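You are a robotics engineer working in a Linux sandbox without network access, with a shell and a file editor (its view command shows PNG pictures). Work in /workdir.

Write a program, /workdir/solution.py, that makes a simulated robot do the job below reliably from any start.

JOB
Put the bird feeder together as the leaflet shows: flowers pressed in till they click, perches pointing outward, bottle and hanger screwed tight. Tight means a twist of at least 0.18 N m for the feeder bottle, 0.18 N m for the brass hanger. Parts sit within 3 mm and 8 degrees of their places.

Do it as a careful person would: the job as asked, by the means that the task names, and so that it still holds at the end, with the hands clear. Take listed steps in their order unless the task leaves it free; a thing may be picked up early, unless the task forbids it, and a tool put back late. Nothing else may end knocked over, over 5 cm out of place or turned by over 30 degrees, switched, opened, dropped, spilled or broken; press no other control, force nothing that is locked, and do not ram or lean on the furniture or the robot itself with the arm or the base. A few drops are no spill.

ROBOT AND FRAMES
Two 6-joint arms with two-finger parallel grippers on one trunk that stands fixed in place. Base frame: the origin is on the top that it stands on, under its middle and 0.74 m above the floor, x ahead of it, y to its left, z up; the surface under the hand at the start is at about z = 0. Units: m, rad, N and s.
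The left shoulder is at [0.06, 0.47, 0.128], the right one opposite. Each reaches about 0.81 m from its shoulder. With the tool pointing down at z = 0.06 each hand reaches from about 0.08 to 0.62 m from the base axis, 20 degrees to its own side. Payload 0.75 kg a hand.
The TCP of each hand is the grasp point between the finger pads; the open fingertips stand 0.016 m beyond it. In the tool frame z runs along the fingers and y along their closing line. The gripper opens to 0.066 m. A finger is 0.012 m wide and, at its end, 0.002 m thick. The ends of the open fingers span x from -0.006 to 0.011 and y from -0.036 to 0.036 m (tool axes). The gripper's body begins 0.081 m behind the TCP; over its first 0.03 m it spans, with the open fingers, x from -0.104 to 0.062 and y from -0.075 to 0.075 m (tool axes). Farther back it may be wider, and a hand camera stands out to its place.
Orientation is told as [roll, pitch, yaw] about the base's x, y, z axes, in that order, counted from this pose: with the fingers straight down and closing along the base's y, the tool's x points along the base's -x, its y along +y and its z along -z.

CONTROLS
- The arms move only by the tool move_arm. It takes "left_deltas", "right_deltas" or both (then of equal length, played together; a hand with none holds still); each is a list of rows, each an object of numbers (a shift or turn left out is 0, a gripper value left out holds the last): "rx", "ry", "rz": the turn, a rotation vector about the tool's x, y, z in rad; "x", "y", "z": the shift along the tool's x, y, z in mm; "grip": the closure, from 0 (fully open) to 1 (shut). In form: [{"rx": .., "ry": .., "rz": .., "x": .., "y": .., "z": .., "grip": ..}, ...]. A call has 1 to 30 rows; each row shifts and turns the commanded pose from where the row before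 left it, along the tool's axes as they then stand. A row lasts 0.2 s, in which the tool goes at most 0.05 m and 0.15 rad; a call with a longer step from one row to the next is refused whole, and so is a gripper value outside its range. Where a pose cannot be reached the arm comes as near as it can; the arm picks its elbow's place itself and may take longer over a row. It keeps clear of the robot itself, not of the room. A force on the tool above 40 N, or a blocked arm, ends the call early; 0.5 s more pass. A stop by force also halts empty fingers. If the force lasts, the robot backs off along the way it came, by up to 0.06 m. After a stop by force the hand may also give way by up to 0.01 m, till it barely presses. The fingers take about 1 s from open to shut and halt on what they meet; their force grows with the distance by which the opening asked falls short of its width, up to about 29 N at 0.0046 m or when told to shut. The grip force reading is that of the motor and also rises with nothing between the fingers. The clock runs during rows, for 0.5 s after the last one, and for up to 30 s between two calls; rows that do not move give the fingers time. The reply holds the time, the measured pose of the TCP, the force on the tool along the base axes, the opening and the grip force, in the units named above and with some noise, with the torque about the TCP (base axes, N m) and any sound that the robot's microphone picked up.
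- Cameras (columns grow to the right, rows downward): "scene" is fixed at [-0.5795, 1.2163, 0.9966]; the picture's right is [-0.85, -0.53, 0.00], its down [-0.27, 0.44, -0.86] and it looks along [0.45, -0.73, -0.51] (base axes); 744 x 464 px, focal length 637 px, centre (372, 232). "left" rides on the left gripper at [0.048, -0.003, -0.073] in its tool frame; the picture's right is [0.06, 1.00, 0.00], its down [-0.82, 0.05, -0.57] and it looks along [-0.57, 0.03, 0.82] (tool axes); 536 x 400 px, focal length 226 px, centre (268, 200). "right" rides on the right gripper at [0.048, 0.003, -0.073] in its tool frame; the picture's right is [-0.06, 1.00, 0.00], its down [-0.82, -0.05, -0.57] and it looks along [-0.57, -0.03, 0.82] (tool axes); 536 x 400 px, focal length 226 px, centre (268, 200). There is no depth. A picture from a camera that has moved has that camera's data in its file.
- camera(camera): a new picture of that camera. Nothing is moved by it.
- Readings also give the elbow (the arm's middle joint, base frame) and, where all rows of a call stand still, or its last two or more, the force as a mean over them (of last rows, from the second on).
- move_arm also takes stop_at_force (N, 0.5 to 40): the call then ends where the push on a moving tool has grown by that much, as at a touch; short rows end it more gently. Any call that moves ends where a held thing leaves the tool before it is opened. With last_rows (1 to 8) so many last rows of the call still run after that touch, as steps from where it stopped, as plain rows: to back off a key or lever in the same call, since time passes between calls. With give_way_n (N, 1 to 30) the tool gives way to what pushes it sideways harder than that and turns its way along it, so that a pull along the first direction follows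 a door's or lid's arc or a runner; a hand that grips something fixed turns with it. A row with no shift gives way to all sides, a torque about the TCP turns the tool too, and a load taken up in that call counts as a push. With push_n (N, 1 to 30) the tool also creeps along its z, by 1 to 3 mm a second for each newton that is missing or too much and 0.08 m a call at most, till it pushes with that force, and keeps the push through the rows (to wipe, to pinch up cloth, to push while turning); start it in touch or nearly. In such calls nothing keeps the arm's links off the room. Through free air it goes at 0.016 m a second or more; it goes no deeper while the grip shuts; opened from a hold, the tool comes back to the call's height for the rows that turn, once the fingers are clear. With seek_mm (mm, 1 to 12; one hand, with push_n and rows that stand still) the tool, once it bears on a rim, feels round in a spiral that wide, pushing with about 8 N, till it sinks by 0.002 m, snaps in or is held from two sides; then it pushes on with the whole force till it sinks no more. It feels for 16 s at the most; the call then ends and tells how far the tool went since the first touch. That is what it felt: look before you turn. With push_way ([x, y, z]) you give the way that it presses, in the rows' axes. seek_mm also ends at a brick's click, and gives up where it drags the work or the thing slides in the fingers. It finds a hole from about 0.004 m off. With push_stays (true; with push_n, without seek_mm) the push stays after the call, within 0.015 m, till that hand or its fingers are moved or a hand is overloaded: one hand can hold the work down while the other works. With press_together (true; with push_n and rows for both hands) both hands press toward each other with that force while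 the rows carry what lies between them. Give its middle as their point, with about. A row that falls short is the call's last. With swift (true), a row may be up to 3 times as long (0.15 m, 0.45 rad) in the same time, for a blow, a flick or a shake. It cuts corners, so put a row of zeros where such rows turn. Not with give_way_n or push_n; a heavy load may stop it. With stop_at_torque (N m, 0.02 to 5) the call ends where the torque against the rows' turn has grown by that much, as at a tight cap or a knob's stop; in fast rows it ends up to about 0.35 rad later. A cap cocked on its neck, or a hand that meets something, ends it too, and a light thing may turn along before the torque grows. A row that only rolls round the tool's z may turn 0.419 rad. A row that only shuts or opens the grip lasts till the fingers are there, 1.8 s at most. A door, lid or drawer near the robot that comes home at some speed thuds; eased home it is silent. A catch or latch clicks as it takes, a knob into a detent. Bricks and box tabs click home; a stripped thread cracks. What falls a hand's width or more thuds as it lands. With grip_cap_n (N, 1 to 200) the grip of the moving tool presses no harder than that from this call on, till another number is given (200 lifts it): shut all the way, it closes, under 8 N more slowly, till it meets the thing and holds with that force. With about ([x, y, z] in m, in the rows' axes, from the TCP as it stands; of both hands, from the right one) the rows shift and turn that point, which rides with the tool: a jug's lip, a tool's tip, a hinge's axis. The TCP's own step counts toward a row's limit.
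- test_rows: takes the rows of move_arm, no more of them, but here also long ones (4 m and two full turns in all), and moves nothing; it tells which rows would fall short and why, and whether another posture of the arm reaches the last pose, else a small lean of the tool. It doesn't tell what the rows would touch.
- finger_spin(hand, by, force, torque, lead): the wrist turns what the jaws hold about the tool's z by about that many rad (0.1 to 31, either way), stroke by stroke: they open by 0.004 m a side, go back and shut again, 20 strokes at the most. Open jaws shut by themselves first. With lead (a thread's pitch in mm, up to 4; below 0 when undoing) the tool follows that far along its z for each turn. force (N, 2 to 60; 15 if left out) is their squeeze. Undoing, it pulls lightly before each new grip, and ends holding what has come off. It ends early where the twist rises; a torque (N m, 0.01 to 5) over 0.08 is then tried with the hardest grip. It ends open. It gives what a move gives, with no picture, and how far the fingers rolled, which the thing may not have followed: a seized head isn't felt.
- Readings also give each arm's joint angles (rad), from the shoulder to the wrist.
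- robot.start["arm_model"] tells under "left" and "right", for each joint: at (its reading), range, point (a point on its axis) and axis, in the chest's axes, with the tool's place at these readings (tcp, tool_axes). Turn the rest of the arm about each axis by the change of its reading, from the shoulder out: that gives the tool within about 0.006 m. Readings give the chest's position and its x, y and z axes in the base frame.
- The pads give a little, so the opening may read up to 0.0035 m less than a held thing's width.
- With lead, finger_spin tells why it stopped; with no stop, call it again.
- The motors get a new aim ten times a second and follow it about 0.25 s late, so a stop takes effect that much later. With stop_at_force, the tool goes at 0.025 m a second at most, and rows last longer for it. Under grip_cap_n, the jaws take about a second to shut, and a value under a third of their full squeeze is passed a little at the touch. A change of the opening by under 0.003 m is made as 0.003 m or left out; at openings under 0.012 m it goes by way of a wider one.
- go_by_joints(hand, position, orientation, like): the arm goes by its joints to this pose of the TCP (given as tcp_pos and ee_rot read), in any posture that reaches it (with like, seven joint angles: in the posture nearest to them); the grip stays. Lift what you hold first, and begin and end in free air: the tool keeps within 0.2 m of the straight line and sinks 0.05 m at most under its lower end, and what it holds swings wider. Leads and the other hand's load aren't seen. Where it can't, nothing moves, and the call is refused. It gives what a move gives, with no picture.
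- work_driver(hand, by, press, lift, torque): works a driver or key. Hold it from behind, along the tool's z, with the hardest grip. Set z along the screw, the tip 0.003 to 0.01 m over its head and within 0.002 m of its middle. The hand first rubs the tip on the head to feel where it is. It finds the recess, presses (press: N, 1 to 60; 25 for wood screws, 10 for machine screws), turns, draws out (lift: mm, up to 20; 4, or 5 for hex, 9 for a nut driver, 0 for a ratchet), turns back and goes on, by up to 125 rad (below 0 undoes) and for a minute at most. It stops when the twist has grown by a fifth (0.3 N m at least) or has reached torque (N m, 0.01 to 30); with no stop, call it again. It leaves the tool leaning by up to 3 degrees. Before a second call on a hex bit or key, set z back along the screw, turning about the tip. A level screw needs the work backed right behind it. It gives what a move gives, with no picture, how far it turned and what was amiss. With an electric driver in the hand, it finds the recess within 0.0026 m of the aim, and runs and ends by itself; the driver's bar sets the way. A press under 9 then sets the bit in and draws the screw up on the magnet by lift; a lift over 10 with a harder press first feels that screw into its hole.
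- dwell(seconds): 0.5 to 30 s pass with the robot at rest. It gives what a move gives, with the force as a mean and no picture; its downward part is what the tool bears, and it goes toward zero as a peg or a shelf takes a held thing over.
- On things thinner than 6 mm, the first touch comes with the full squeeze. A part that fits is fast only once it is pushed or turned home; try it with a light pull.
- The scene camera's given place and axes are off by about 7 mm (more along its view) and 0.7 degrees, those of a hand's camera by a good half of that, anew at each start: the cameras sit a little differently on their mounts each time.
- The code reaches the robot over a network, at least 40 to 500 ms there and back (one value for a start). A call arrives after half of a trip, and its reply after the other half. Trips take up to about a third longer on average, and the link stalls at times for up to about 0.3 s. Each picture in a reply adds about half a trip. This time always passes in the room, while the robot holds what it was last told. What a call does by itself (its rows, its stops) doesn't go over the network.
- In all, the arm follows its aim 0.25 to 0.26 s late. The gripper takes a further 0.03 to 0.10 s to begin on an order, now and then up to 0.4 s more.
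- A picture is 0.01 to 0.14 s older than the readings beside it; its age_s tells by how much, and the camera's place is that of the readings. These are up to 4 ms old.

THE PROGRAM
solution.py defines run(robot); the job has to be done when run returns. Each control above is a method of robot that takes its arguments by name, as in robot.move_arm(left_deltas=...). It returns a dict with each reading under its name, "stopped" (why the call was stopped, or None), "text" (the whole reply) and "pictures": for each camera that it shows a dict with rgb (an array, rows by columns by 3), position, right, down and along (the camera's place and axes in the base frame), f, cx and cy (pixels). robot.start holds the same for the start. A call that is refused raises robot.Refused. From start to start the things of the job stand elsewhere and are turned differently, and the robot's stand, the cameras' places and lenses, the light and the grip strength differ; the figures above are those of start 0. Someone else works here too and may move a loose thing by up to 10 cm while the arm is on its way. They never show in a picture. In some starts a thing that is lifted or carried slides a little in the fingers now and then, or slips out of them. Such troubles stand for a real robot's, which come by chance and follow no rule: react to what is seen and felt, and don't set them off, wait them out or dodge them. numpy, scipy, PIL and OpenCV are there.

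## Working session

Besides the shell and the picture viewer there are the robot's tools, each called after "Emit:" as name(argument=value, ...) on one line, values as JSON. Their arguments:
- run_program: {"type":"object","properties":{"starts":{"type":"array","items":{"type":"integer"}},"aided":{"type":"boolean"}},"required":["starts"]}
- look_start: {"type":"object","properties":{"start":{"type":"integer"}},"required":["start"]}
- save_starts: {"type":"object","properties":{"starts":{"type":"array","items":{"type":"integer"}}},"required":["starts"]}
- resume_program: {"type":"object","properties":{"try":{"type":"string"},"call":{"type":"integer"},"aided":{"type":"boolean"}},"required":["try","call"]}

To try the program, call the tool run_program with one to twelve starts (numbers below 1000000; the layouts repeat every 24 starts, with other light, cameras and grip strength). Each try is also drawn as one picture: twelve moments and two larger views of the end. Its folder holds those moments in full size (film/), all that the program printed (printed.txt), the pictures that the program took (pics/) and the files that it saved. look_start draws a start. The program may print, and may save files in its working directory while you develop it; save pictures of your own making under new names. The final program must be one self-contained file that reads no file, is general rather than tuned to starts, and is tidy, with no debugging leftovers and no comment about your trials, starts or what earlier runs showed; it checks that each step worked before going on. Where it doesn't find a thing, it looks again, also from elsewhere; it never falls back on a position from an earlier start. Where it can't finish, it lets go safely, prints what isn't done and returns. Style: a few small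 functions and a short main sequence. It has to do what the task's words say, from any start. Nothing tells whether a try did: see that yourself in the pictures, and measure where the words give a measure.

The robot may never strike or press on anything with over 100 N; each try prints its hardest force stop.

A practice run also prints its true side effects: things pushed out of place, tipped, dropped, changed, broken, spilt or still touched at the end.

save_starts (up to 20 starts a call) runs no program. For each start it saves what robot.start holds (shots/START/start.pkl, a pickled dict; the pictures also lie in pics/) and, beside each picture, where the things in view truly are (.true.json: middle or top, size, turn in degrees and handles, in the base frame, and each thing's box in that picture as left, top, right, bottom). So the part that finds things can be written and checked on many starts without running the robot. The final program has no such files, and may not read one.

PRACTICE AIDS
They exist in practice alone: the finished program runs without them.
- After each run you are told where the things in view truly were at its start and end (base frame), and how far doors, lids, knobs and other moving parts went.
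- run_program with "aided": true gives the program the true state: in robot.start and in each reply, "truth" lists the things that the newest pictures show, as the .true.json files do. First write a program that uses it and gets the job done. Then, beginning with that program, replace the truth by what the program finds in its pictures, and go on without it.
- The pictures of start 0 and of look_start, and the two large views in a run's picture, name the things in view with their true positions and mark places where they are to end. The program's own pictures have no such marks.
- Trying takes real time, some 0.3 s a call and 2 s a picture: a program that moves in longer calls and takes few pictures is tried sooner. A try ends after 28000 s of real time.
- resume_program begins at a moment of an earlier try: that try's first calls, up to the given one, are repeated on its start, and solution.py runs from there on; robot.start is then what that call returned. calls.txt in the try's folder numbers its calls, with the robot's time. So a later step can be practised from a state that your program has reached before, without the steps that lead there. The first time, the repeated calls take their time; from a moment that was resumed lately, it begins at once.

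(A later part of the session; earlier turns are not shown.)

Emit:
run_program(starts=[76,55,42,43,45,47], aided=true)

```text
start 76: the program ran to its end; ended at 1028 s after 427 calls; force stops 0; side effects: none; picture: runs/026_start76/film.png
truly, at the start (base frame, m): feeder dish middle [0.308, -0.006, 0.022], turned -20.0 degrees; black perch middle [0.442, -0.406, 0.008], turned 131.0 degrees; black perch middle [0.486, -0.184, 0.008], turned -87.0 degrees; black perch middle [0.14, -0.278, 0.023], turned 37.0 degrees; black perch middle [0.343, -0.337, 0.015], turned -179.0 degrees; white seal middle [0.191, 0.234, 0.005], turned -76.0 degrees; green ant moat middle [0.079, 0.281, 0.011], turned -44.0 degrees; yellow flower middle [0.435, 0.194, 0.013], turned 156.0 degrees; yellow flower middle [0.474, 0.148, 0.013], turned 33.0 degrees; yellow flower middle [0.468, 0.239, 0.013], turned 49.0 degrees; yellow flower middle [0.527, 0.361, 0.013], turned -152.0 degrees; feeder bottle middle [0.259, 0.447, 0.029], turned 41.0 degrees; brass hanger middle [0.203, -0.434, 0.009], turned 11.0 degrees; perch holder middle [0.247, -0.254, 0.009], turned -66.0 degrees; flower holder middle [0.359, 0.264, 0.008], turned -114.0 degrees; leaflet middle [0.712, 0.075, 0.133], turned -98.0 degrees
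truly, at the end (base frame, m): feeder dish middle [0.225, -0.011, 0.022], turned 122.0 degrees; black perch middle [0.442, -0.406, 0.008], turned 131.0 degrees; black perch middle [0.486, -0.184, 0.008], turned -87.0 degrees; black perch middle [0.111, -0.289, 0.023], turned 0.0 degrees; black perch middle [0.343, -0.337, 0.015], turned -179.0 degrees; white seal middle [0.191, 0.234, 0.005], turned -76.0 degrees; yellow flower middle [0.252, -0.053, 0.039], turned 27.0 degrees; yellow flower middle [0.183, -0.037, 0.039], turned -72.0 degrees; yellow flower middle [0.198, 0.032, 0.039], turned 8.0 degrees; yellow flower middle [0.267, 0.016, 0.039], turned -18.0 degrees; feeder bottle middle [0.259, 0.447, 0.029], turned 41.0 degrees; brass hanger middle [0.203, -0.434, 0.009], turned 11.0 degrees; flower holder middle [0.359, 0.264, 0.008], turned -114.0 degrees; perch holder middle [0.247, -0.254, 0.009], turned -66.0 degrees
Setback: the dish slipped out of the fingers
Setback: the perch was not gripped as meant
Setback: the perch was not gripped as meant
Setback: the perch was not gripped as meant
Setback: the perch was not gripped as meant
Setback: the perch was not gripped as meant
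Setback: the perch was not gripped as meant
Setback: the perch was not gripped as meant
Setback: the perch was not gripped as meant
Setback: the perch was not gripped as meant
Setback: the perch was not gripped as meant
Stopped, as there were too many setbacks: 4 x perch not fitted, 1 x seal not fitted, 1 x bottle not fitted, 1 x moat not fitted, 1 x hanger not fitted.
calls 427 pics 93 t 1028.2 cpu 168 MB 264

start 55: the program ran to its end; ended at 1299 s after 614 calls; force stops 0; side effects: none; picture: runs/026_start55/film.png
truly, at the start (base frame, m): feeder dish middle [0.38, -0.055, 0.022], turned 102.0 degrees; black perch middle [0.17, -0.071, 0.008], turned 74.0 degrees; black perch middle [0.163, 0.013, 0.008], turned 102.0 degrees; black perch middle [0.161, -0.344, 0.008], turned -46.0 degrees; black perch middle [0.38, -0.45, 0.008], turned -117.0 degrees; green ant moat middle [0.334, 0.338, 0.011], turned 68.0 degrees; yellow flower middle [0.167, 0.151, 0.013], turned -170.0 degrees; yellow flower middle [0.217, 0.38, 0.013], turned -47.0 degrees; yellow flower middle [0.216, 0.286, 0.013], turned 26.0 degrees; yellow flower middle [0.376, 0.254, 0.013], turned 23.0 degrees; feeder bottle middle [0.414, 0.152, 0.029], turned 142.0 degrees; brass hanger middle [0.511, -0.253, 0.009], turned 153.0 degrees; flower holder middle [0.28, 0.16, 0.008], turned -90.0 degrees; perch holder middle [0.33, -0.285, 0.009], turned -90.0 degrees; leaflet middle [0.649, 0.021, 0.133], turned -79.0 degrees
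truly, at the end (base frame, m): feeder dish middle [0.234, -0.026, 0.022], turned -56.0 degrees; black perch middle [0.156, -0.08, 0.025], turned -145.0 degrees; black perch middle [0.312, 0.027, 0.025], turned 34.0 degrees; black perch middle [0.181, 0.052, 0.025], turned 124.0 degrees; black perch middle [0.287, -0.105, 0.025], turned -60.0 degrees; white seal middle [0.235, -0.026, 0.029], turned -53.0 degrees; green ant moat middle [0.334, 0.338, 0.011], turned 68.0 degrees; yellow flower middle [0.206, 0.015, 0.039], turned -165.0 degrees; yellow flower middle [0.275, 0.002, 0.039], turned 99.0 degrees; yellow flower middle [0.193, -0.054, 0.04], turned 145.0 degrees; yellow flower middle [0.262, -0.068, 0.039], turned 88.0 degrees; brass hanger middle [0.511, -0.253, 0.009], turned 153.0 degrees; perch holder middle [0.33, -0.285, 0.009], turned -90.0 degrees; flower holder middle [0.28, 0.16, 0.008], turned -90.0 degrees
Setback: the flower is not where it was
Stopped, as no bottle is to be found: 1 x bottle not fitted, 1 x moat not fitted, 1 x hanger not fitted.
calls 614 pics 152 t 1299.2 cpu 151 MB 324

start 42: the program ran to its end; ended at 1459 s after 771 calls; force stops 0; side effects: none; picture: runs/026_start42/film.png
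truly, at the start (base frame, m): feeder dish middle [0.468, -0.018, 0.022], turned 67.0 degrees; black perch middle [0.478, -0.2, 0.008], turned -120.0 degrees; black perch middle [0.25, -0.089, 0.008], turned 101.0 degrees; black perch middle [0.302, -0.404, 0.008], turned -84.0 degrees; black perch middle [0.107, 0.041, 0.008], turned -138.0 degrees; white seal middle [0.374, 0.307, 0.005], turned -83.0 degrees; green ant moat middle [0.332, 0.394, 0.011], turned -131.0 degrees; yellow flower middle [0.314, 0.013, 0.013], turned 154.0 degrees; yellow flower middle [0.184, 0.382, 0.013], turned 53.0 degrees; yellow flower middle [0.46, 0.24, 0.013], turned -67.0 degrees; yellow flower middle [0.244, -0.039, 0.013], turned -153.0 degrees; feeder bottle middle [0.296, 0.24, 0.029], turned -43.0 degrees; brass hanger middle [0.204, -0.299, 0.009], turned 11.0 degrees; perch holder middle [0.33, -0.235, 0.009], turned -90.0 degrees; flower holder middle [0.187, 0.173, 0.008], turned -79.0 degrees; leaflet middle [0.719, -0.103, 0.133], turned -92.0 degrees
truly, at the end (base frame, m): feeder dish middle [0.231, -0.025, 0.022], turned -53.0 degrees; black perch middle [0.289, -0.1, 0.025], turned -52.0 degrees; black perch middle [0.173, 0.05, 0.025], turned 128.0 degrees; black perch middle [0.306, 0.033, 0.025], turned 37.0 degrees; black perch middle [0.156, -0.083, 0.025], turned -142.0 degrees; white seal middle [0.231, -0.026, 0.028], turned 130.0 degrees; green ant moat middle [0.231, -0.026, 0.169], turned 25.0 degrees; yellow flower middle [0.2, 0.014, 0.039], turned 105.0 degrees; yellow flower middle [0.271, 0.005, 0.039], turned 42.0 degrees; yellow flower middle [0.261, -0.065, 0.039], turned 90.0 degrees; yellow flower middle [0.191, -0.056, 0.039], turned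 -161.0 degrees; feeder bottle middle [0.231, -0.025, 0.111], turned -103.0 degrees; brass hanger middle [0.231, -0.025, 0.203], turned -153.0 degrees; perch holder middle [0.33, -0.235, 0.009], turned -90.0 degrees; flower holder middle [0.187, 0.173, 0.008], turned -79.0 degrees
Setback: there is no way to move the perch
The feeder is put together.
calls 771 pics 127 t 1459.0 cpu 148 MB 309

start 43: the program ran to its end; ended at 1519 s after 742 calls; force stops 0; side effects: none; picture: runs/026_start43/film.png
truly, at the start (base frame, m): feeder dish middle [0.451, -0.077, 0.022], turned -10.0 degrees; black perch middle [0.306, -0.452, 0.008], turned 174.0 degrees; black perch middle [0.27, -0.175, 0.008], turned -153.0 degrees; black perch middle [0.188, -0.127, 0.008], turned -87.0 degrees; black perch middle [0.525, -0.308, 0.008], turned 37.0 degrees; white seal middle [0.399, 0.112, 0.005], turned 76.0 degrees; green ant moat middle [0.193, 0.261, 0.011], turned 98.0 degrees; yellow flower middle [0.38, 0.252, 0.013], turned 29.0 degrees; yellow flower middle [0.267, -0.037, 0.013], turned -175.0 degrees; yellow flower middle [0.483, 0.164, 0.013], turned -118.0 degrees; yellow flower middle [0.302, 0.239, 0.013], turned 75.0 degrees; feeder bottle middle [0.117, 0.04, 0.029], turned 80.0 degrees; brass hanger middle [0.135, -0.237, 0.009], turned -61.0 degrees; flower holder middle [0.28, 0.11, 0.008], turned -90.0 degrees; perch holder middle [0.33, -0.335, 0.009], turned -90.0 degrees; leaflet middle [0.744, -0.083, 0.133], turned -90.0 degrees
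truly, at the end (base frame, m): feeder dish middle [0.305, -0.07, 0.022], turned -27.0 degrees; black perch middle [0.389, -0.113, 0.025], turned -27.0 degrees; black perch middle [0.349, 0.015, 0.025], turned 63.0 degrees; black perch middle [0.221, -0.026, 0.025], turned 153.0 degrees; black perch middle [0.262, -0.154, 0.025], turned -117.0 degrees; white seal middle [0.306, -0.07, 0.028], turned 34.0 degrees; green ant moat middle [0.305, -0.07, 0.169], turned -160.0 degrees; yellow flower middle [0.35, -0.093, 0.039], turned 124.0 degrees; yellow flower middle [0.261, -0.047, 0.039], turned 129.0 degrees; yellow flower middle [0.282, -0.114, 0.039], turned 93.0 degrees; yellow flower middle [0.328, -0.025, 0.039], turned -179.0 degrees; feeder bottle middle [0.305, -0.07, 0.111], turned 79.0 degrees; brass hanger middle [0.305, -0.07, 0.203], turned -174.0 degrees; perch holder middle [0.33, -0.335, 0.009], turned -90.0 degrees
The feeder is put together.
calls 742 pics 125 t 1518.8 cpu 154 MB 312

start 45: the program ran to its end; ended at 1856 s after 861 calls; force stops 0; side effects: none; picture: runs/026_start45/film.png
truly, at the start (base frame, m): feeder dish middle [0.402, -0.002, 0.022], turned -98.0 degrees; black perch middle [0.084, -0.081, 0.008], turned 132.0 degrees; black perch middle [0.313, -0.452, 0.008], turned -88.0 degrees; black perch middle [0.458, -0.21, 0.008], turned 151.0 degrees; white seal middle [0.411, 0.157, 0.005], turned -120.0 degrees; green ant moat middle [0.316, 0.33, 0.011], turned 130.0 degrees; yellow flower middle [0.231, 0.038, 0.013], turned 69.0 degrees; yellow flower middle [0.182, 0.11, 0.013], turned 67.0 degrees; yellow flower middle [0.428, 0.291, 0.013], turned -115.0 degrees; feeder bottle middle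 [0.23, 0.457, 0.029], turned 92.0 degrees; brass hanger middle [0.142, -0.288, 0.009], turned 29.0 degrees; perch holder middle [0.33, -0.235, 0.009], turned -90.0 degrees; flower holder middle [0.28, 0.21, 0.008], turned -90.0 degrees; leaflet middle [0.666, 0.075, 0.133], turned -79.0 degrees
truly, at the end (base frame, m): feeder dish middle [0.203, 0.015, 0.022], turned 158.0 degrees; black perch middle [0.169, -0.074, 0.018], turned -104.0 degrees; black perch middle [0.114, 0.05, 0.025], turned 159.0 degrees; black perch middle [0.238, 0.104, 0.025], turned 68.0 degrees; black perch middle [0.291, -0.02, 0.025], turned -22.0 degrees; white seal middle [0.203, 0.015, 0.028], turned 165.0 degrees; green ant moat middle [0.203, 0.016, 0.169], turned -131.0 degrees; yellow flower middle [0.221, 0.062, 0.039], turned 31.0 degrees; yellow flower middle [0.249, -0.003, 0.039], turned -62.0 degrees; yellow flower middle [0.184, -0.031, 0.039], turned 77.0 degrees; yellow flower middle [0.156, 0.033, 0.039], turned -170.0 degrees; feeder bottle middle [0.203, 0.015, 0.111], turned -3.0 degrees; brass hanger middle [0.203, 0.015, 0.203], turned 23.0 degrees; perch holder middle [0.33, -0.235, 0.009], turned -90.0 degrees; flower holder middle [0.28, 0.21, 0.008], turned -90.0 degrees
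Setback: a perch did not stay in its place
Setback: the perch could not be lined up
Setback: the perch could not be lined up
The feeder is put together.
calls 861 pics 159 t 1856.3 cpu 181 MB 357

start 47: the program ran to its end; ended at 2283 s after 1060 calls; force stops 2, the hardest at 40 N; side effects: none; picture: runs/026_start47/film.png
truly, at the start (base frame, m): feeder dish middle [0.33, 0.1, 0.022], turned -45.0 degrees; black perch middle [0.47, -0.158, 0.008], turned -165.0 degrees; black perch middle [0.141, 0.015, 0.008], turned -167.0 degrees; black perch middle [0.343, -0.307, 0.008], turned -123.0 degrees; black perch middle [0.106, -0.069, 0.008], turned -23.0 degrees; white seal middle [0.487, 0.462, 0.005], turned -176.0 degrees; green ant moat middle [0.066, 0.23, 0.011], turned -144.0 degrees; yellow flower middle [0.444, 0.325, 0.013], turned 5.0 degrees; yellow flower middle [0.156, 0.102, 0.013], turned -112.0 degrees; yellow flower middle [0.514, 0.13, 0.013], turned -27.0 degrees; yellow flower middle [0.499, 0.234, 0.013], turned -73.0 degrees; feeder bottle middle [0.273, 0.452, 0.029], turned -18.0 degrees; brass hanger middle [0.495, -0.074, 0.009], turned 104.0 degrees; perch holder middle [0.33, -0.135, 0.009], turned -90.0 degrees; flower holder middle [0.28, 0.31, 0.008], turned -90.0 degrees; leaflet middle [0.665, 0.134, 0.133], turned -95.0 degrees
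truly, at the end (base frame, m): feeder dish middle [0.324, 0.026, 0.022], turned 57.0 degrees; black perch middle [0.273, -0.054, 0.025], turned -123.0 degrees; black perch middle [0.244, 0.077, 0.025], turned 148.0 degrees; black perch middle [0.39, 0.118, 0.012], turned -126.0 degrees; black perch middle [0.405, -0.024, 0.018], turned -28.0 degrees; white seal middle [0.324, 0.025, 0.028], turned 106.0 degrees; green ant moat middle [0.324, 0.026, 0.169], turned 167.0 degrees; yellow flower middle [0.282, 0.053, 0.039], turned 64.0 degrees; yellow flower middle [0.297, -0.016, 0.039], turned 19.0 degrees; yellow flower middle [0.366, -0.001, 0.039], turned -134.0 degrees; yellow flower middle [0.351, 0.068, 0.039], turned -148.0 degrees; feeder bottle middle [0.324, 0.026, 0.111], turned 134.0 degrees; brass hanger middle [0.324, 0.026, 0.203], turned -148.0 degrees; flower holder middle [0.28, 0.31, 0.008], turned -90.0 degrees; perch holder middle [0.33, -0.137, 0.009], turned -90.0 degrees
Setback: the dish is not to be seen
Setback: the dish is not to be seen
Setback: the dish is not to be seen
Setback: the dish is not to be seen
Setback: the dish is not to be seen
Setback: the dish is not to be seen
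Setback: the dish is not to be seen
Setback: the dish is not to be seen
Setback: the dish is not to be seen
Setback: the dish is not to be seen
Stopped, as there were too many setbacks: the last check is not done.
calls 1060 pics 265 t 2282.6 cpu 227 MB 497
```

```bash
cd /workdir && grep -v "stroke\|regrip\|tighten\|close " runs/026_start76/out.txt | cut -c1-170 | awk '/CHECKPOINT perch0/{f=1} f'; echo; grep -v "stroke\|regrip\|tighten\|close " runs/026_start55/out.txt | cut -c1-170 | grep "plan\|SETBACK\|TROUBLE\|site\|CHECK"
```

```text
#249 CHECKPOINT perch0 249
#256 plan perch [ 142.03 -278.54   22.28] 90 right tilts 20 20 None [ 129.6 -290.     7.7]
#263 pick perch right miss [-1.56 -0.93 -1.4 ] q 0.69 open 0.0046 26.8
#266 held perch [-0.12 -0.52 -0.49] [ 0.03 -0.22  0.11] q 0.82 58 59 open 0.0046
#268 put [ 0.06  1.11 -0.29] [2.5, -0.5, 2.4]
#276 plan perch [ 113.99 -289.82   22.35] 91 right tilts 46 45 1 [271.97 -80.23  10.9 ]
#280    TEXT move_arm right hand out of reach, approached as far as the arm can: row 1 (row 1: the arm would meet the robot's body; short by 0.003 m and 0.0 rad)
#280 pick perch right miss [  0.93   1.97 -39.55] q 0.87 open 0.0281 0.2
#281 SETBACK the perch was not gripped as meant
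#294 plan perch [ 114.06 -289.73   23.17] 91 right tilts 46 45 1 [271.97 -80.39  11.05]
#298    TEXT move_arm right hand out of reach, approached as far as the arm can: row 1 (row 1: the arm would meet the robot's body; short by 0.004 m and 0.0 rad)
#298 pick perch right miss [  1.99   1.16 -40.86] q 0.86 open 0.0281 0.0
#299 SETBACK the perch was not gripped as meant
#310 plan perch [ 114.13 -289.99   22.86] 90 right tilts 45 45 1 [271.66 -80.19  10.97]
#314    TEXT move_arm right hand out of reach, approached as far as the arm can: row 1 (row 1: the arm would meet the robot's body; short by 0.003 m and 0.0 rad)
#314 pick perch right miss [  1.93   2.51 -39.43] q 0.85 open 0.0281 0.0
#315 SETBACK the perch was not gripped as meant
#323 plan perch [ 113.59 -289.9    23.02] 90 right tilts 45 45 1 [271.29 -80.02  10.98]
#327    TEXT move_arm right hand out of reach, approached as far as the arm can: row 1 (row 1: the arm would meet the robot's body; short by 0.004 m and 0.0 rad)
#327 pick perch right miss [  1.93  -0.08 -40.76] q 0.82 open 0.0281 0.0
#328 SETBACK the perch was not gripped as meant
#336 plan perch [ 113.67 -289.67   23.06] 90 right tilts 45 45 1 [271.38 -80.08  11.15]
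#340    TEXT move_arm right hand out of reach, approached as far as the arm can: row 1 (row 1: the arm would meet the robot's body; short by 0.003 m and 0.0 rad)
#340 pick perch right miss [  2.56   2.39 -40.96] q 0.85 open 0.0281 0.0
#341 SETBACK the perch was not gripped as meant
#351 plan perch [ 113.93 -289.6    23.19] 90 right tilts 45 45 1 [271.26 -79.88  11.88]
#355    TEXT move_arm right hand out of reach, approached as far as the arm can: row 1 (row 1: the arm would meet the robot's body; short by 0.004 m and 0.0 rad)
#355 pick perch right miss [  0.42   1.02 -40.29] q 0.8 open 0.0281 0.0
#356 SETBACK the perch was not gripped as meant
#367 plan perch [ 113.8  -290.01   22.69] 90 right tilts 45 45 1 [271.81 -80.58  10.56]
#371    TEXT move_arm right hand out of reach, approached as far as the arm can: row 1 (row 1: the arm would meet the robot's body; short by 0.003 m and 0.0 rad)
#371 pick perch right miss [  1.56   1.83 -39.75] q 0.85 open 0.0281 0.1
#372 SETBACK the perch was not gripped as meant
#381 plan perch [ 113.15 -289.65   22.78] 89 right tilts 44 45 1 [271.33 -80.04  11.48]
#385    TEXT move_arm right hand out of reach, approached as far as the arm can: row 1 (row 1: the arm would meet the robot's body; short by 0.003 m and 0.0 rad)
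#385 pick perch right miss [  3.54   1.89 -39.49] q 0.83 open 0.0281 0.1
#386 SETBACK the perch was not gripped as meant
#400 plan perch [ 113.49 -290.29   23.18] 89 right tilts 44 45 1 [271.84 -80.28  11.24]
#405    TEXT move_arm right hand out of reach, approached as far as the arm can: row 1 (row 1: the arm would meet the robot's body; short by 0.003 m and 0.0 rad)
#405 pick perch right miss [  3.61   3.02 -38.8 ] q 0.86 open 0.0281 0.1
#406 SETBACK the perch was not gripped as meant
#418 plan perch [ 113.58 -289.51   23.01] 89 right tilts 44 45 1 [271.68 -80.43  11.08]
#422    TEXT move_arm right hand out of reach, approached as far as the arm can: row 1 (row 1: the arm would meet the robot's body; short by 0.004 m and 0.0 rad)
#422 pick perch right miss [  2.3    1.46 -40.38] q 0.82 open 0.0281 0.1
#423 SETBACK the perch was not gripped as meant
#423 TROUBLE there were too many setbacks

#57 site [230. -20.   0.] ['perch', 'perch']
#61 plan perch [165.96 -73.07   7.01] 25 right tilts 10 10 5 [ 114.1  -141.48    1.27]
#76 site [230. -20.   0.] ['perch']
#84 plan perch [159.08  13.57   7.27] 26 right tilts 19 19 1 [112.98 100.35   1.37]
#99 site [230. -20.   0.] []
#102 plan dish [375.48 -56.11  22.03] 0 right tilts 15 15 7 [230. -20.   0.]
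#117 site [230. -20.   0.] []
#121 CHECKPOINT flower0 121
#124 plan flower [213.61 379.38  12.48] 0 left tilts 15 15 3 [204.37  23.19  26.22]
#127 SETBACK the flower is not where it was
#132 plan flower [270.81 303.65  12.75] 180 left tilts 45 50 None [286.23 290.78  12.53]
#151 plan flower [284.76 279.63  14.18] 91 left tilts 46 45 None [280. 280.   0.]
#170 plan flower [163.6  151.05  12.52] 0 left tilts 15 15 3 [204.87  23.91  26.43]
#202 CHECKPOINT flower1 202
#205 plan flower [280.1  279.16  12.47] 0 left tilts 15 15 2 [273.04   5.83  27.04]
#233 CHECKPOINT flower2 233
#237 plan flower [212.42 285.43  12.5 ] 0 left tilts 15 15 0 [187.13 -43.76  26.36]
#267 CHECKPOINT flower3 267
#270 plan flower [372.67 253.24  12.54] 0 left tilts 15 15 0 [255.8  -63.93  26.45]
#296 CHECKPOINT perch0 296
#302 plan perch [101.99 118.29   7.54] 25 left tilts 25 0 2 [299.57  18.97  11.12]
#331 CHECKPOINT perch1 331
#336 plan perch [ 101.17 -153.82    7.28] 25 right tilts 25 0 0 [161.27 -64.72  10.85]
#361 CHECKPOINT perch2 361
#366 plan perch [ 375.11 -451.71    6.98] 27 right tilts 27 1 0 [268.91 -96.33  10.95]
#397 CHECKPOINT perch3 397
#403 plan perch [ 156.58 -346.22    7.11] 26 right tilts 49 49 None [  80.4  -275.      1.49]
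#424 plan perch [  96.93 -274.6     7.68] 26 right tilts 26 0 0 [184.9   39.13  10.89]
#459 CHECKPOINT seal0 459
#463 plan seal [514.86 348.04   6.46] 0 left tilts 0 1 0 [230.24 -27.89  24.66]
#490 CHECKPOINT bottle0 490
#612 TROUBLE no bottle is to be found
```

```bash
cd /workdir && grep -v "stroke\|close " runs/026_start45/out.txt | cut -c1-170 | awk '/CHECKPOINT perch0/{f=1} f' 
```

```text
#272 CHECKPOINT perch0 272
#277 plan perch [ 474.97 -342.77    6.56] 26 right tilts 26 0 2 [308.53 -64.75  11.2 ]
#286 pick perch right miss [-1.5  -0.11  0.28] q 0.76 open 0.0148 33.1
#289 held perch [-0.13 -0.01 -0.55] [ 0.02 -0.11 -0.01] q 0.71 59 66 open 0.0148
#289 dish [0.23 0.61 0.54] [0.11 0.58 1.66] 0.59 144
#290 lined [0.06 0.44 0.05]
#296 lower [-0.66  2.13 11.36] [1.5, 1.6, 11.0] 0
#299 lower [1.75 3.64 9.93] [2.9, 5.1, 12.9] 0.004
#301 lower [2.02 3.96 0.85] [-5.9, -10.5, 1.5] 0.006
#303 held perch [ 0.07  0.   -0.03] [ 0.01 -0.07 -0.06] q 0.66 55 56 open 0.0148
#303 over [-0.33  2.42  1.31] [ 0.4  -0.83  1.26]
#306 in place perch [-0.   -0.34 -0.24] [ 0.3   0.   -0.04] 0.02 2 colour 0.01 dish 0.55
#310 in place perch [-1.18 -0.08 -0.9 ] [-0.03 -0.54  2.48] 0.05 5 colour 0.05 dish 0.72
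#312 in place perch [0.17 0.2  0.14] [-0.18  0.17  0.16] 0.02 2 colour 0.02 dish 0.59
#314 in place perch [ 0.61 -0.5   1.27] [0.49 0.43 0.07] 0.03 3 colour 0.02 dish 0.74
#314 SETBACK a perch did not stay in its place
#316 site [200.  10.   0.] []
#318 plan dish [255.87  -7.79  22.61] 0 left tilts 15 15 0 [200.  10.   0.]
#326 pick dish left miss [ 0.87  0.27 -0.46] q 0.64 open 0.0312 32.9
#329 held dish [-0.24 -0.47  0.22] [-0.08 -0.33 -0.09] q 0.45 208 207 open 0.0312
#331 put [-0.1   0.38 -0.21] [0.9, -2.8, 3.2]
#333 site [200.  10.   0.] []
#342 plan perch [ 457.21 -212.1     6.47] 25 right tilts 25 0 0 [281.49  10.12  10.2 ]
#348 pick perch right miss [ 0.27 -0.41 -0.2 ] q 0.75 open 0.0148 32.8
#352 held perch [-1.33 -0.23  1.65] [ 0.17 -2.02 -0.18] q 0.84 57 70 open 0.0148
#352 dish [-0.13 -0.28  1.59] [-0.53 -0.25  0.01] 0.72 170
#356 lined [0.02 0.16 0.22]
#365 lower [1.16 0.03 0.74] [3.5, 4.6, 6.7] 0
#367 held perch [0.03 0.03 0.01] [-0.01 -0.01  0.1 ] q 0.71 59 60 open 0.0148
#367 over [ 1.03 -0.44  0.58] [ 0.15 -0.64 -0.7 ]
#370 in place perch [-0.2   0.3  -0.73] [-0.09  1.78  0.32] 0.73 84 colour 0.72 dish 0.71
#370 CHECKPOINT perch1 370
#376 plan perch [330.24 -65.73   7.34] 26 right tilts 41 15 2 [202.02 -71.27  11.77]
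#384 pick perch right miss [-0.47  0.57 -0.31] q 0.79 open 0.0148 32.5
#387 held perch [-3.84 -0.33  4.76] [-0.46 -3.96 -0.34] q 0.84 69 79 open 0.0148
#387 dish [-0.11  0.24  0.06] [0.3  0.31 0.01] 0.7 238
#389 lined [-0.01 -0.08 -1.5 ]
#396 lower [-2.22  0.78  8.26] [4.0, 4.1, 17.6] 0
#399 lower [-2.93  0.95  8.39] [-0.5, -1.7, 13.6] 0.004
#402 lower [-5.36  0.93  8.62] [-1.6, -1.8, 11.4] 0.006
#404 held perch [-0.47 -0.05  2.01] [-0.02  0.25 -0.47] q 0.71 64 69 open 0.0148
#404 over [-4.92  1.72  6.45] [1.13 1.57 0.87]
#407 in place perch [1.4  0.78 0.46] [-0.67  0.57 -0.71] 0.11 13 colour 0.36 dish 0.74
#410 in place perch [ 0.03  1.15 -0.19] [-1.08  0.03 -1.4 ] 0.06 6 colour 0.37 dish 0.8
#412 in place perch [-2.11  1.07 -0.06] [-0.94 -1.3  -1.28] 0.1 11 colour 0.41 dish 0.69
#414 in place perch [1.35 0.49 0.9 ] [-0.12  0.58  0.19] 0.11 11 colour 0.35 dish 0.71
#414 CHECKPOINT perch2 414
#418 plan perch [ 310.22 -454.83    6.5 ] 26 right tilts 11 15 1 [120.52   9.7   11.45]
#426 pick perch right miss [-0.49  1.66 -0.8 ] q 0.8 open 0.0148 32.2
#430 held perch [-0.61 -0.3   0.65] [-0.   -0.99  0.46] q 0.18 11 14 open 0.0148
#430 dish [ 0.13 -2.74  0.66] [ 0.1  -0.07 -2.32] 0.56 84
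#430 SETBACK the perch could not be lined up
#433 held perch [-0.38 -0.11  0.04] [ 0.02 -0.18  0.29] q 0.8 60 66 open 0.0148
#435 put [0.37 0.67 0.28] [1.9, -0.7, 1.8]
#447 plan perch [ 311.28 -454.21    6.44] 26 right tilts 11 15 0 [199.66  91.28  10.43]
#454 pick perch right miss [ 0.24  1.   -0.93] q 0.8 open 0.0148 32.9
#458 held perch [ 0.07 -0.13  1.41] [0.1  1.73 0.35] q 0.58 39 44 open 0.0148
#458 dish [0.59 0.02 1.51] [-0.15 -0.05  0.07] 0.55 83
#465 lined [ 0.34 -0.74 -1.45]
#474 lower [ 0.39 -0.1   0.18] [0.7, 4.0, 8.2] 0
#476 held perch [-0.02 -0.08  0.08] [-0.   -0.01 -0.2 ] q 0.54 42 42 open 0.0148
#476 over [ 0.62 -0.42 -0.14] [-0.48 -0.17  0.48]
#479 in place perch [-0.18  0.23 -0.13] [-0.16  1.48  0.58] 0.64 71 colour 0.54 dish 0.62
#479 CHECKPOINT perch3 479
#484 plan perch [ 83.19 -80.26   7.25] 26 right tilts 19 19 None [ 109.8  -138.03    1.49]
#491 pick perch right miss [ 1.11  0.4  -0.75] q 0.71 open 0.0148 33.2
#494 held perch [-0.49  0.01 -0.63] [-0.03 -0.12  0.07] q 0.89 131 131 open 0.0148
#496 put [-1.7  -0.93  0.29] [1.7, 3.6, 4.1]
#504 plan perch [ 100.05 -153.89    8.49] 26 right tilts 11 15 0 [120.3   10.28  11.59]
#512 pick perch right miss [ 0.91 -0.06 -0.68] q 0.79 open 0.0148 33.2
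#515 held perch [-0.06 -0.36 -0.05] [-0.   -0.04  0.66] q 0.13 10 9 open 0.0148
#515 dish [ 0.12 -2.1   0.23] [ 0.09  0.25 -1.59] 0.55 88
#515 SETBACK the perch could not be lined up
#517 held perch [-0.15 -0.25  0.25] [ 0.07 -0.17  0.4 ] q 0.84 64 65 open 0.0148
#519 put [-1.67 -0.56 -0.78] [1.3, 0.0, -0.8]
#531 plan perch [ 100.6  -150.49    8.17] 25 right tilts 25 0 0 [120.43   9.65  10.08]
#538 pick perch right miss [-1.04 -0.17 -0.37] q 0.74 open 0.0148 33.1
#541 held perch [-0.02 -0.07 -0.58] [-0.05  0.03  0.14] q 0.83 162 163 open 0.0148
#541 dish [-0.18  0.22  1.8 ] [-0.2   0.46 -0.06] 0.62 121
#542 lined [ 0.16  0.37 -0.49]
#551 lower [-0.77 -0.31 -0.36] [1.7, 5.4, 6.9] 0
#553 held perch [ 0.06  0.04 -0.48] [-0.11 -0.11  0.02] q 0.86 167 170 open 0.0148
#553 over [-0.68 -0.42  0.01] [ 0.31  0.32 -0.21]
#556 in place perch [-0.71 -1.21 -0.41] [ 0.23  1.22 -0.93] 0.82 143 colour 0.82 dish 0.58
#560 in place perch [ 0.04  0.04 -0.37] [0.13 0.44 0.34] 0.5 24 colour 0.55 dish 0.71
#560 in place perch [0.53 0.51 1.69] [-0.38  0.09 -1.46] 0.11 8 colour 0.36 dish 0.71
#562 in place perch [ 0.    1.03 -0.16] [-0.91  0.   -0.23] 0.05 5 colour 0.36 dish 0.74
#564 in place perch [-0.34 -1.25  0.08] [ 0.94 -0.22 -2.07] 0.05 5 colour 0.36 dish 0.77
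#566 in place perch [-1.91 -1.37  0.84] [ 1.01 -1.31  5.6 ] 0.34 37 colour 0.5 dish 0.72
#566 in place perch [-0.03 -0.12 -0.43] [ 0.36  1.34 -0.1 ] 0.65 57 colour 0.71 dish 0.71
#566 in place perch [-0.2  -0.62  0.35] [ 0.13  1.08 -0.59] 0.68 70 colour 0.63 dish 0.73
#566 CHECKPOINT seal0 566
#569 plan seal [410.75 154.4    6.73] 0 left tilts 0 0 0 [200.71  10.43  25.59]
#575 pick seal left miss [-0.53 -0.7  -0.4 ] q 0.8 open 0.0476 6.7
#578 held seal [ 0.36 -0.51  0.44] [-0.03  0.05  0.42] q 0.81 194 193 open 0.0471
#578 dish [ 0.01 -0.23 -0.49] [-0.17 -0.21  0.38] 0.6 259
#580 lined [-0.72  0.2   0.85]
#592 lower [-0.77  0.26  0.4 ] [-0.5, 0.6, 6.0] 0
#594 held seal [ 0.04 -0.01 -0.09] [-0.02 -0.12 -1.01] q 0.51 122 126 open 0.0468
#594 over [-0.12  0.18  0.65] [0.42 0.05 1.23]
#597 in place seal [0.08 0.21 0.89] [-0.07 -0.51  0.32] 0.49 108 colour 0.67 dish 0.55
#597 CHECKPOINT bottle0 597
#600 plan bottle [231.29 455.03  29.44] 90 left tilts 30 60 None [235. 460.   0.]
#607 pick bottle left miss [ 0.72 -0.3  -0.73] q 0.59 open 0.0567 33.2
#611 held bottle [-0.48 -0.72 -0.34] [0.02 0.27 0.18] q 0.65 259 259 open 0.0567
#613 put [ 2.86 -1.35  0.42] [-1.0, 3.1, 6.5]
#617 plan bottle [236.08 462.21  76.41] 0 left tilts 0 0 0 [200.46  10.25  39.34]
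#623 pick bottle left miss [ 1.68 -0.6  -0.45] q 0.58 open 0.0562 32.7
#626 held bottle [ 0.65 -0.55 -0.73] [ 0.07  0.45 -0.38] q 0.63 222 223 open 0.0562
#626 dish [ 0.3   0.07 -0.48] [-0.48  0.   -0.28] 0.73 190
#627 lined [ 0.03 -0.08 -0.95]
#630 lower [-0.78 -0.83  9.84] [4.7, -14.7, 18.4] 0
#631 borne [200.37   9.51 152.05] q5 -2.779 F [2.6, -9.8, 20.4] twist -0.002 open 0.0562 32.3 brace [0.5, 0.0, 0.6]
#633 first turn [201.38   9.27 149.18] q5 2.794 F [-1.3, 10.5, 5.6] twist 0.036 open 0.0562 32.7 brace [0.5, -1.2, -0.2]
#634 held bottle [-0.46  0.06  0.16] [-0.23  0.14 -0.53] q 0.56 195 195 open 0.0562
#634 over [-0.67 -0.08  6.52] [ 0.16  0.18 41.94]
#638 in place bottle [-0.46  0.62 -0.24] [ 0.33  0.19 -0.15] 0.44 115 colour 0.96 dish 0.6
#641 dish [-0.43  0.32 -0.07] [ 0.02  0.01 -0.06] 0.6 321
#644 regrip miss [ 0.35 -0.1   1.21]
#646 regripped [200.69  10.17 148.26] q5 -2.792 F [5.4, -16.5, 7.5] twist -0.033 open 0.0569 18.4 brace [0.2, 0.3, 0.0]
#655 dish [-0.13  0.14  0.05] [-0.09 -0.04  0.  ] 0.59 389
#658 regrip miss [ 0.63 -0.2   1.31]
#660 regripped [200.89  10.87 146.65] q5 -2.804 F [-3.0, 5.4, -0.8] twist 0.023 open 0.0564 18.4 brace [-0.8, 0.2, 0.2]
#669 dish [ 0.37 -0.02  0.11] [-0.01  0.01 -0.21] 0.58 381
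#672 regrip miss [-0.68  0.02  0.75]
#674 regripped [200.5   11.35 143.95] q5 -2.802 F [-2.2, 7.6, 0.4] twist -0.015 open 0.0569 17.8 brace [0.2, 0.0, -0.1]
#683 in place perch [ 0.01 -0.02 -1.7 ] [0.3  0.79 0.46] 0.69 62 colour 0.75 dish 0.63
#683 in place perch [0.85 0.41 1.43] [-0.39  0.31  0.13] 0.03 3 colour 0.2 dish 0.63
#686 in place perch [-0.15  1.36 -0.03] [-0.69 -0.08  0.29] 0.05 5 colour 0.36 dish 0.58
#688 in place perch [-0.78  0.28  0.57] [ 0.08 -0.46  1.79] 0.13 14 colour 0.47 dish 0.52
#690 in place perch [-0.09 -0.5  -1.16] [0.61 0.08 5.84] 0.17 18 colour 0.52 dish 0.59
#690 in place perch [ 0.13  0.45 -1.1 ] [-0.51  1.67  0.74] 0.63 50 colour 0.64 dish 0.64
#690 in place perch [0. 0. 0.] [0. 0. 0.] 0.0 0 colour 0 dish 0.63
#692 in place perch [ 0.42 -0.11 -1.02] [0.87 0.6  1.1 ] 0.83 87 colour 0.78 dish 0.59
#692 CHECKPOINT moat0 692
#695 plan moat [316.32 327.4   10.91] 0 left tilts 15 15 0 [203.39  12.71 159.44]
#700 pick moat left miss [-0.75  0.09 -1.23] q 0.92 open 0.0528 15.7
#704 held moat [ 0.74 -0.49  0.24] [-0.02 -0.04  0.11] q 0.82 245 244 open 0.0528
#704 dish [-0.44 -0.56 -1.18] [ 0.2  -0.6  -0.21] 0.59 172
#709 lined [ 0.35 -0.51 -0.5 ]
#726 lower [ 0.08 -0.44  0.78] [2.9, -4.4, 8.3] 0
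#728 held moat [-0.09 -0.02  0.1 ] [-0.05 -0.09  0.59] q 0.78 231 232 open 0.0528
#728 over [-0.28 -0.02 -0.13] [-0.11 -0.06 -0.33]
#731 in place moat [ 0.21  0.03 -0.09] [ 0.11 -0.9   0.01] 0.83 227 colour 0.89 dish 0.78
#731 CHECKPOINT hanger0 731
#735 plan hanger [ 140.58 -288.64    8.39] 108 right tilts 42 44 None [ 139.54 -280.54    6.14]
#746 pick hanger right miss [-0.21 -1.39 -0.63] q 0.63 open 0.0244 33.2
#749 held hanger [-0.08 -0.1  -2.07] [-0.15  0.39  1.02] q 0.63 124 129 open 0.0242
#751 put [ 1.12  0.78 -0.78] [-1.6, -6.0, 1.7]
#757 plan hanger [ 139.86 -275.44   22.49] 1 right tilts 1 0 2 [201.25  11.75 183.54]
#765 pick hanger right miss [-0.53  0.28 -0.47] q 0.61 open 0.0247 32.8
#768 held hanger [-0.2  -0.05 -1.33] [-0.3  -0.22 -2.19] q 0.56 64 68 open 0.0247
#768 dish [-0.04  0.46  1.83] [0.06 0.15 0.15] 0.8 356
#770 lined [-0.13 -0.08 -0.47]
#778 lower [-0.14 -0.37  3.91] [8.3, 26.6, 14.7] 0
#779 borne [201.6   11.24 202.68] q5 -2.681 F [1.3, 2.9, 15.5] twist 0.005 open 0.0247 33.1 brace [0.9, 0.3, 0.1]
#781 first turn [202.7   10.63 201.21] q5 2.79 F [3.3, 7.9, 18.4] twist 0.041 open 0.0247 33.4 brace [0.9, 0.9, 0.1]
#782 held hanger [ 1.12  0.54 -2.15] [-0.41 -3.33  1.6 ] q 0.48 48 58 open 0.0247
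#782 over [0.86 0.02 4.93] [-2.25  3.06 45.14]
#786 in place hanger [-0.28 -0.2  -1.3 ] [-0.64  0.09 -0.32] 0.56 61 colour 0.82 dish 0.7
#788 dish [-0.19 -0.12 -0.26] [-0.01  0.01  0.14] 0.68 309
#793 regrip miss [0.07 1.07 2.25]
#795 regripped [203.09  10.84 203.58] q5 -2.799 F [-2.3, -7.1, -0.1] twist 0.058 open 0.0247 32.9 brace [0.3, 0.2, -0.5]
#804 dish [ 0.13 -0.56  0.28] [-0.03  0.08 -0.4 ] 0.62 295
#806 regrip miss [-0.32 -1.07  1.17]
#808 regripped [202.69  10.24 203.97] q5 -2.798 F [0.6, 2.1, 0.4] twist -0.017 open 0.0247 33.5 brace [-0.4, 0.8, 0.3]
#817 dish [ 0.39 -0.32  0.15] [-0.01 -0.03 -0.28] 0.59 288
#819 regrip miss [ 0.25  0.19 -0.33]
#821 regripped [203.38  10.52 202.35] q5 -2.792 F [-3.9, -12.2, -2.5] twist -0.023 open 0.025 33.2 brace [-1.1, -0.1, -1.0]
#830 dish [ 0.29  1.12 -0.09] [-0.37 -0.   -0.11] 0.58 282
#834 regrip miss [ 0.19  0.24 -1.11]
#836 regripped [204.67  12.55 201.39] q5 -2.798 F [0.5, 0.2, 0.6] twist 0.05 open 0.0242 33.1 brace [-0.1, 0.2, 0.1]
#848 in place perch [-0.02  0.26 -1.06] [-0.47  0.88 -0.45] 0.73 63 colour 0.75 dish 0.57
#848 in place perch [0.99 0.71 0.21] [-0.66  0.5   0.53] 0.1 5 colour 0.25 dish 0.57
#850 in place perch [ 0.    0.75 -0.3 ] [-0.67  0.01 -0.13] 0.04 5 colour 0.36 dish 0.53
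#852 in place perch [-1.9  -1.58 -0.78] [ 1.11 -1.24  5.65] 0.28 30 colour 0.51 dish 0.51
#855 in place perch [-0.04  0.6  -0.77] [-0.34 -0.01  0.71] 0.04 4 colour 0.38 dish 0.68
#855 in place perch [ 0.14  0.08 -0.37] [-0.23  0.95 -0.42] 0.62 64 colour 0.66 dish 0.56
#855 in place perch [-0.  0.  0.] [ 0. -0.  0.] 0.0 0 colour 0 dish 0.57
#859 in place perch [ 0.28 -0.09 -1.49] [0.41 0.74 0.34] 0.76 77 colour 0.75 dish 0.54
```

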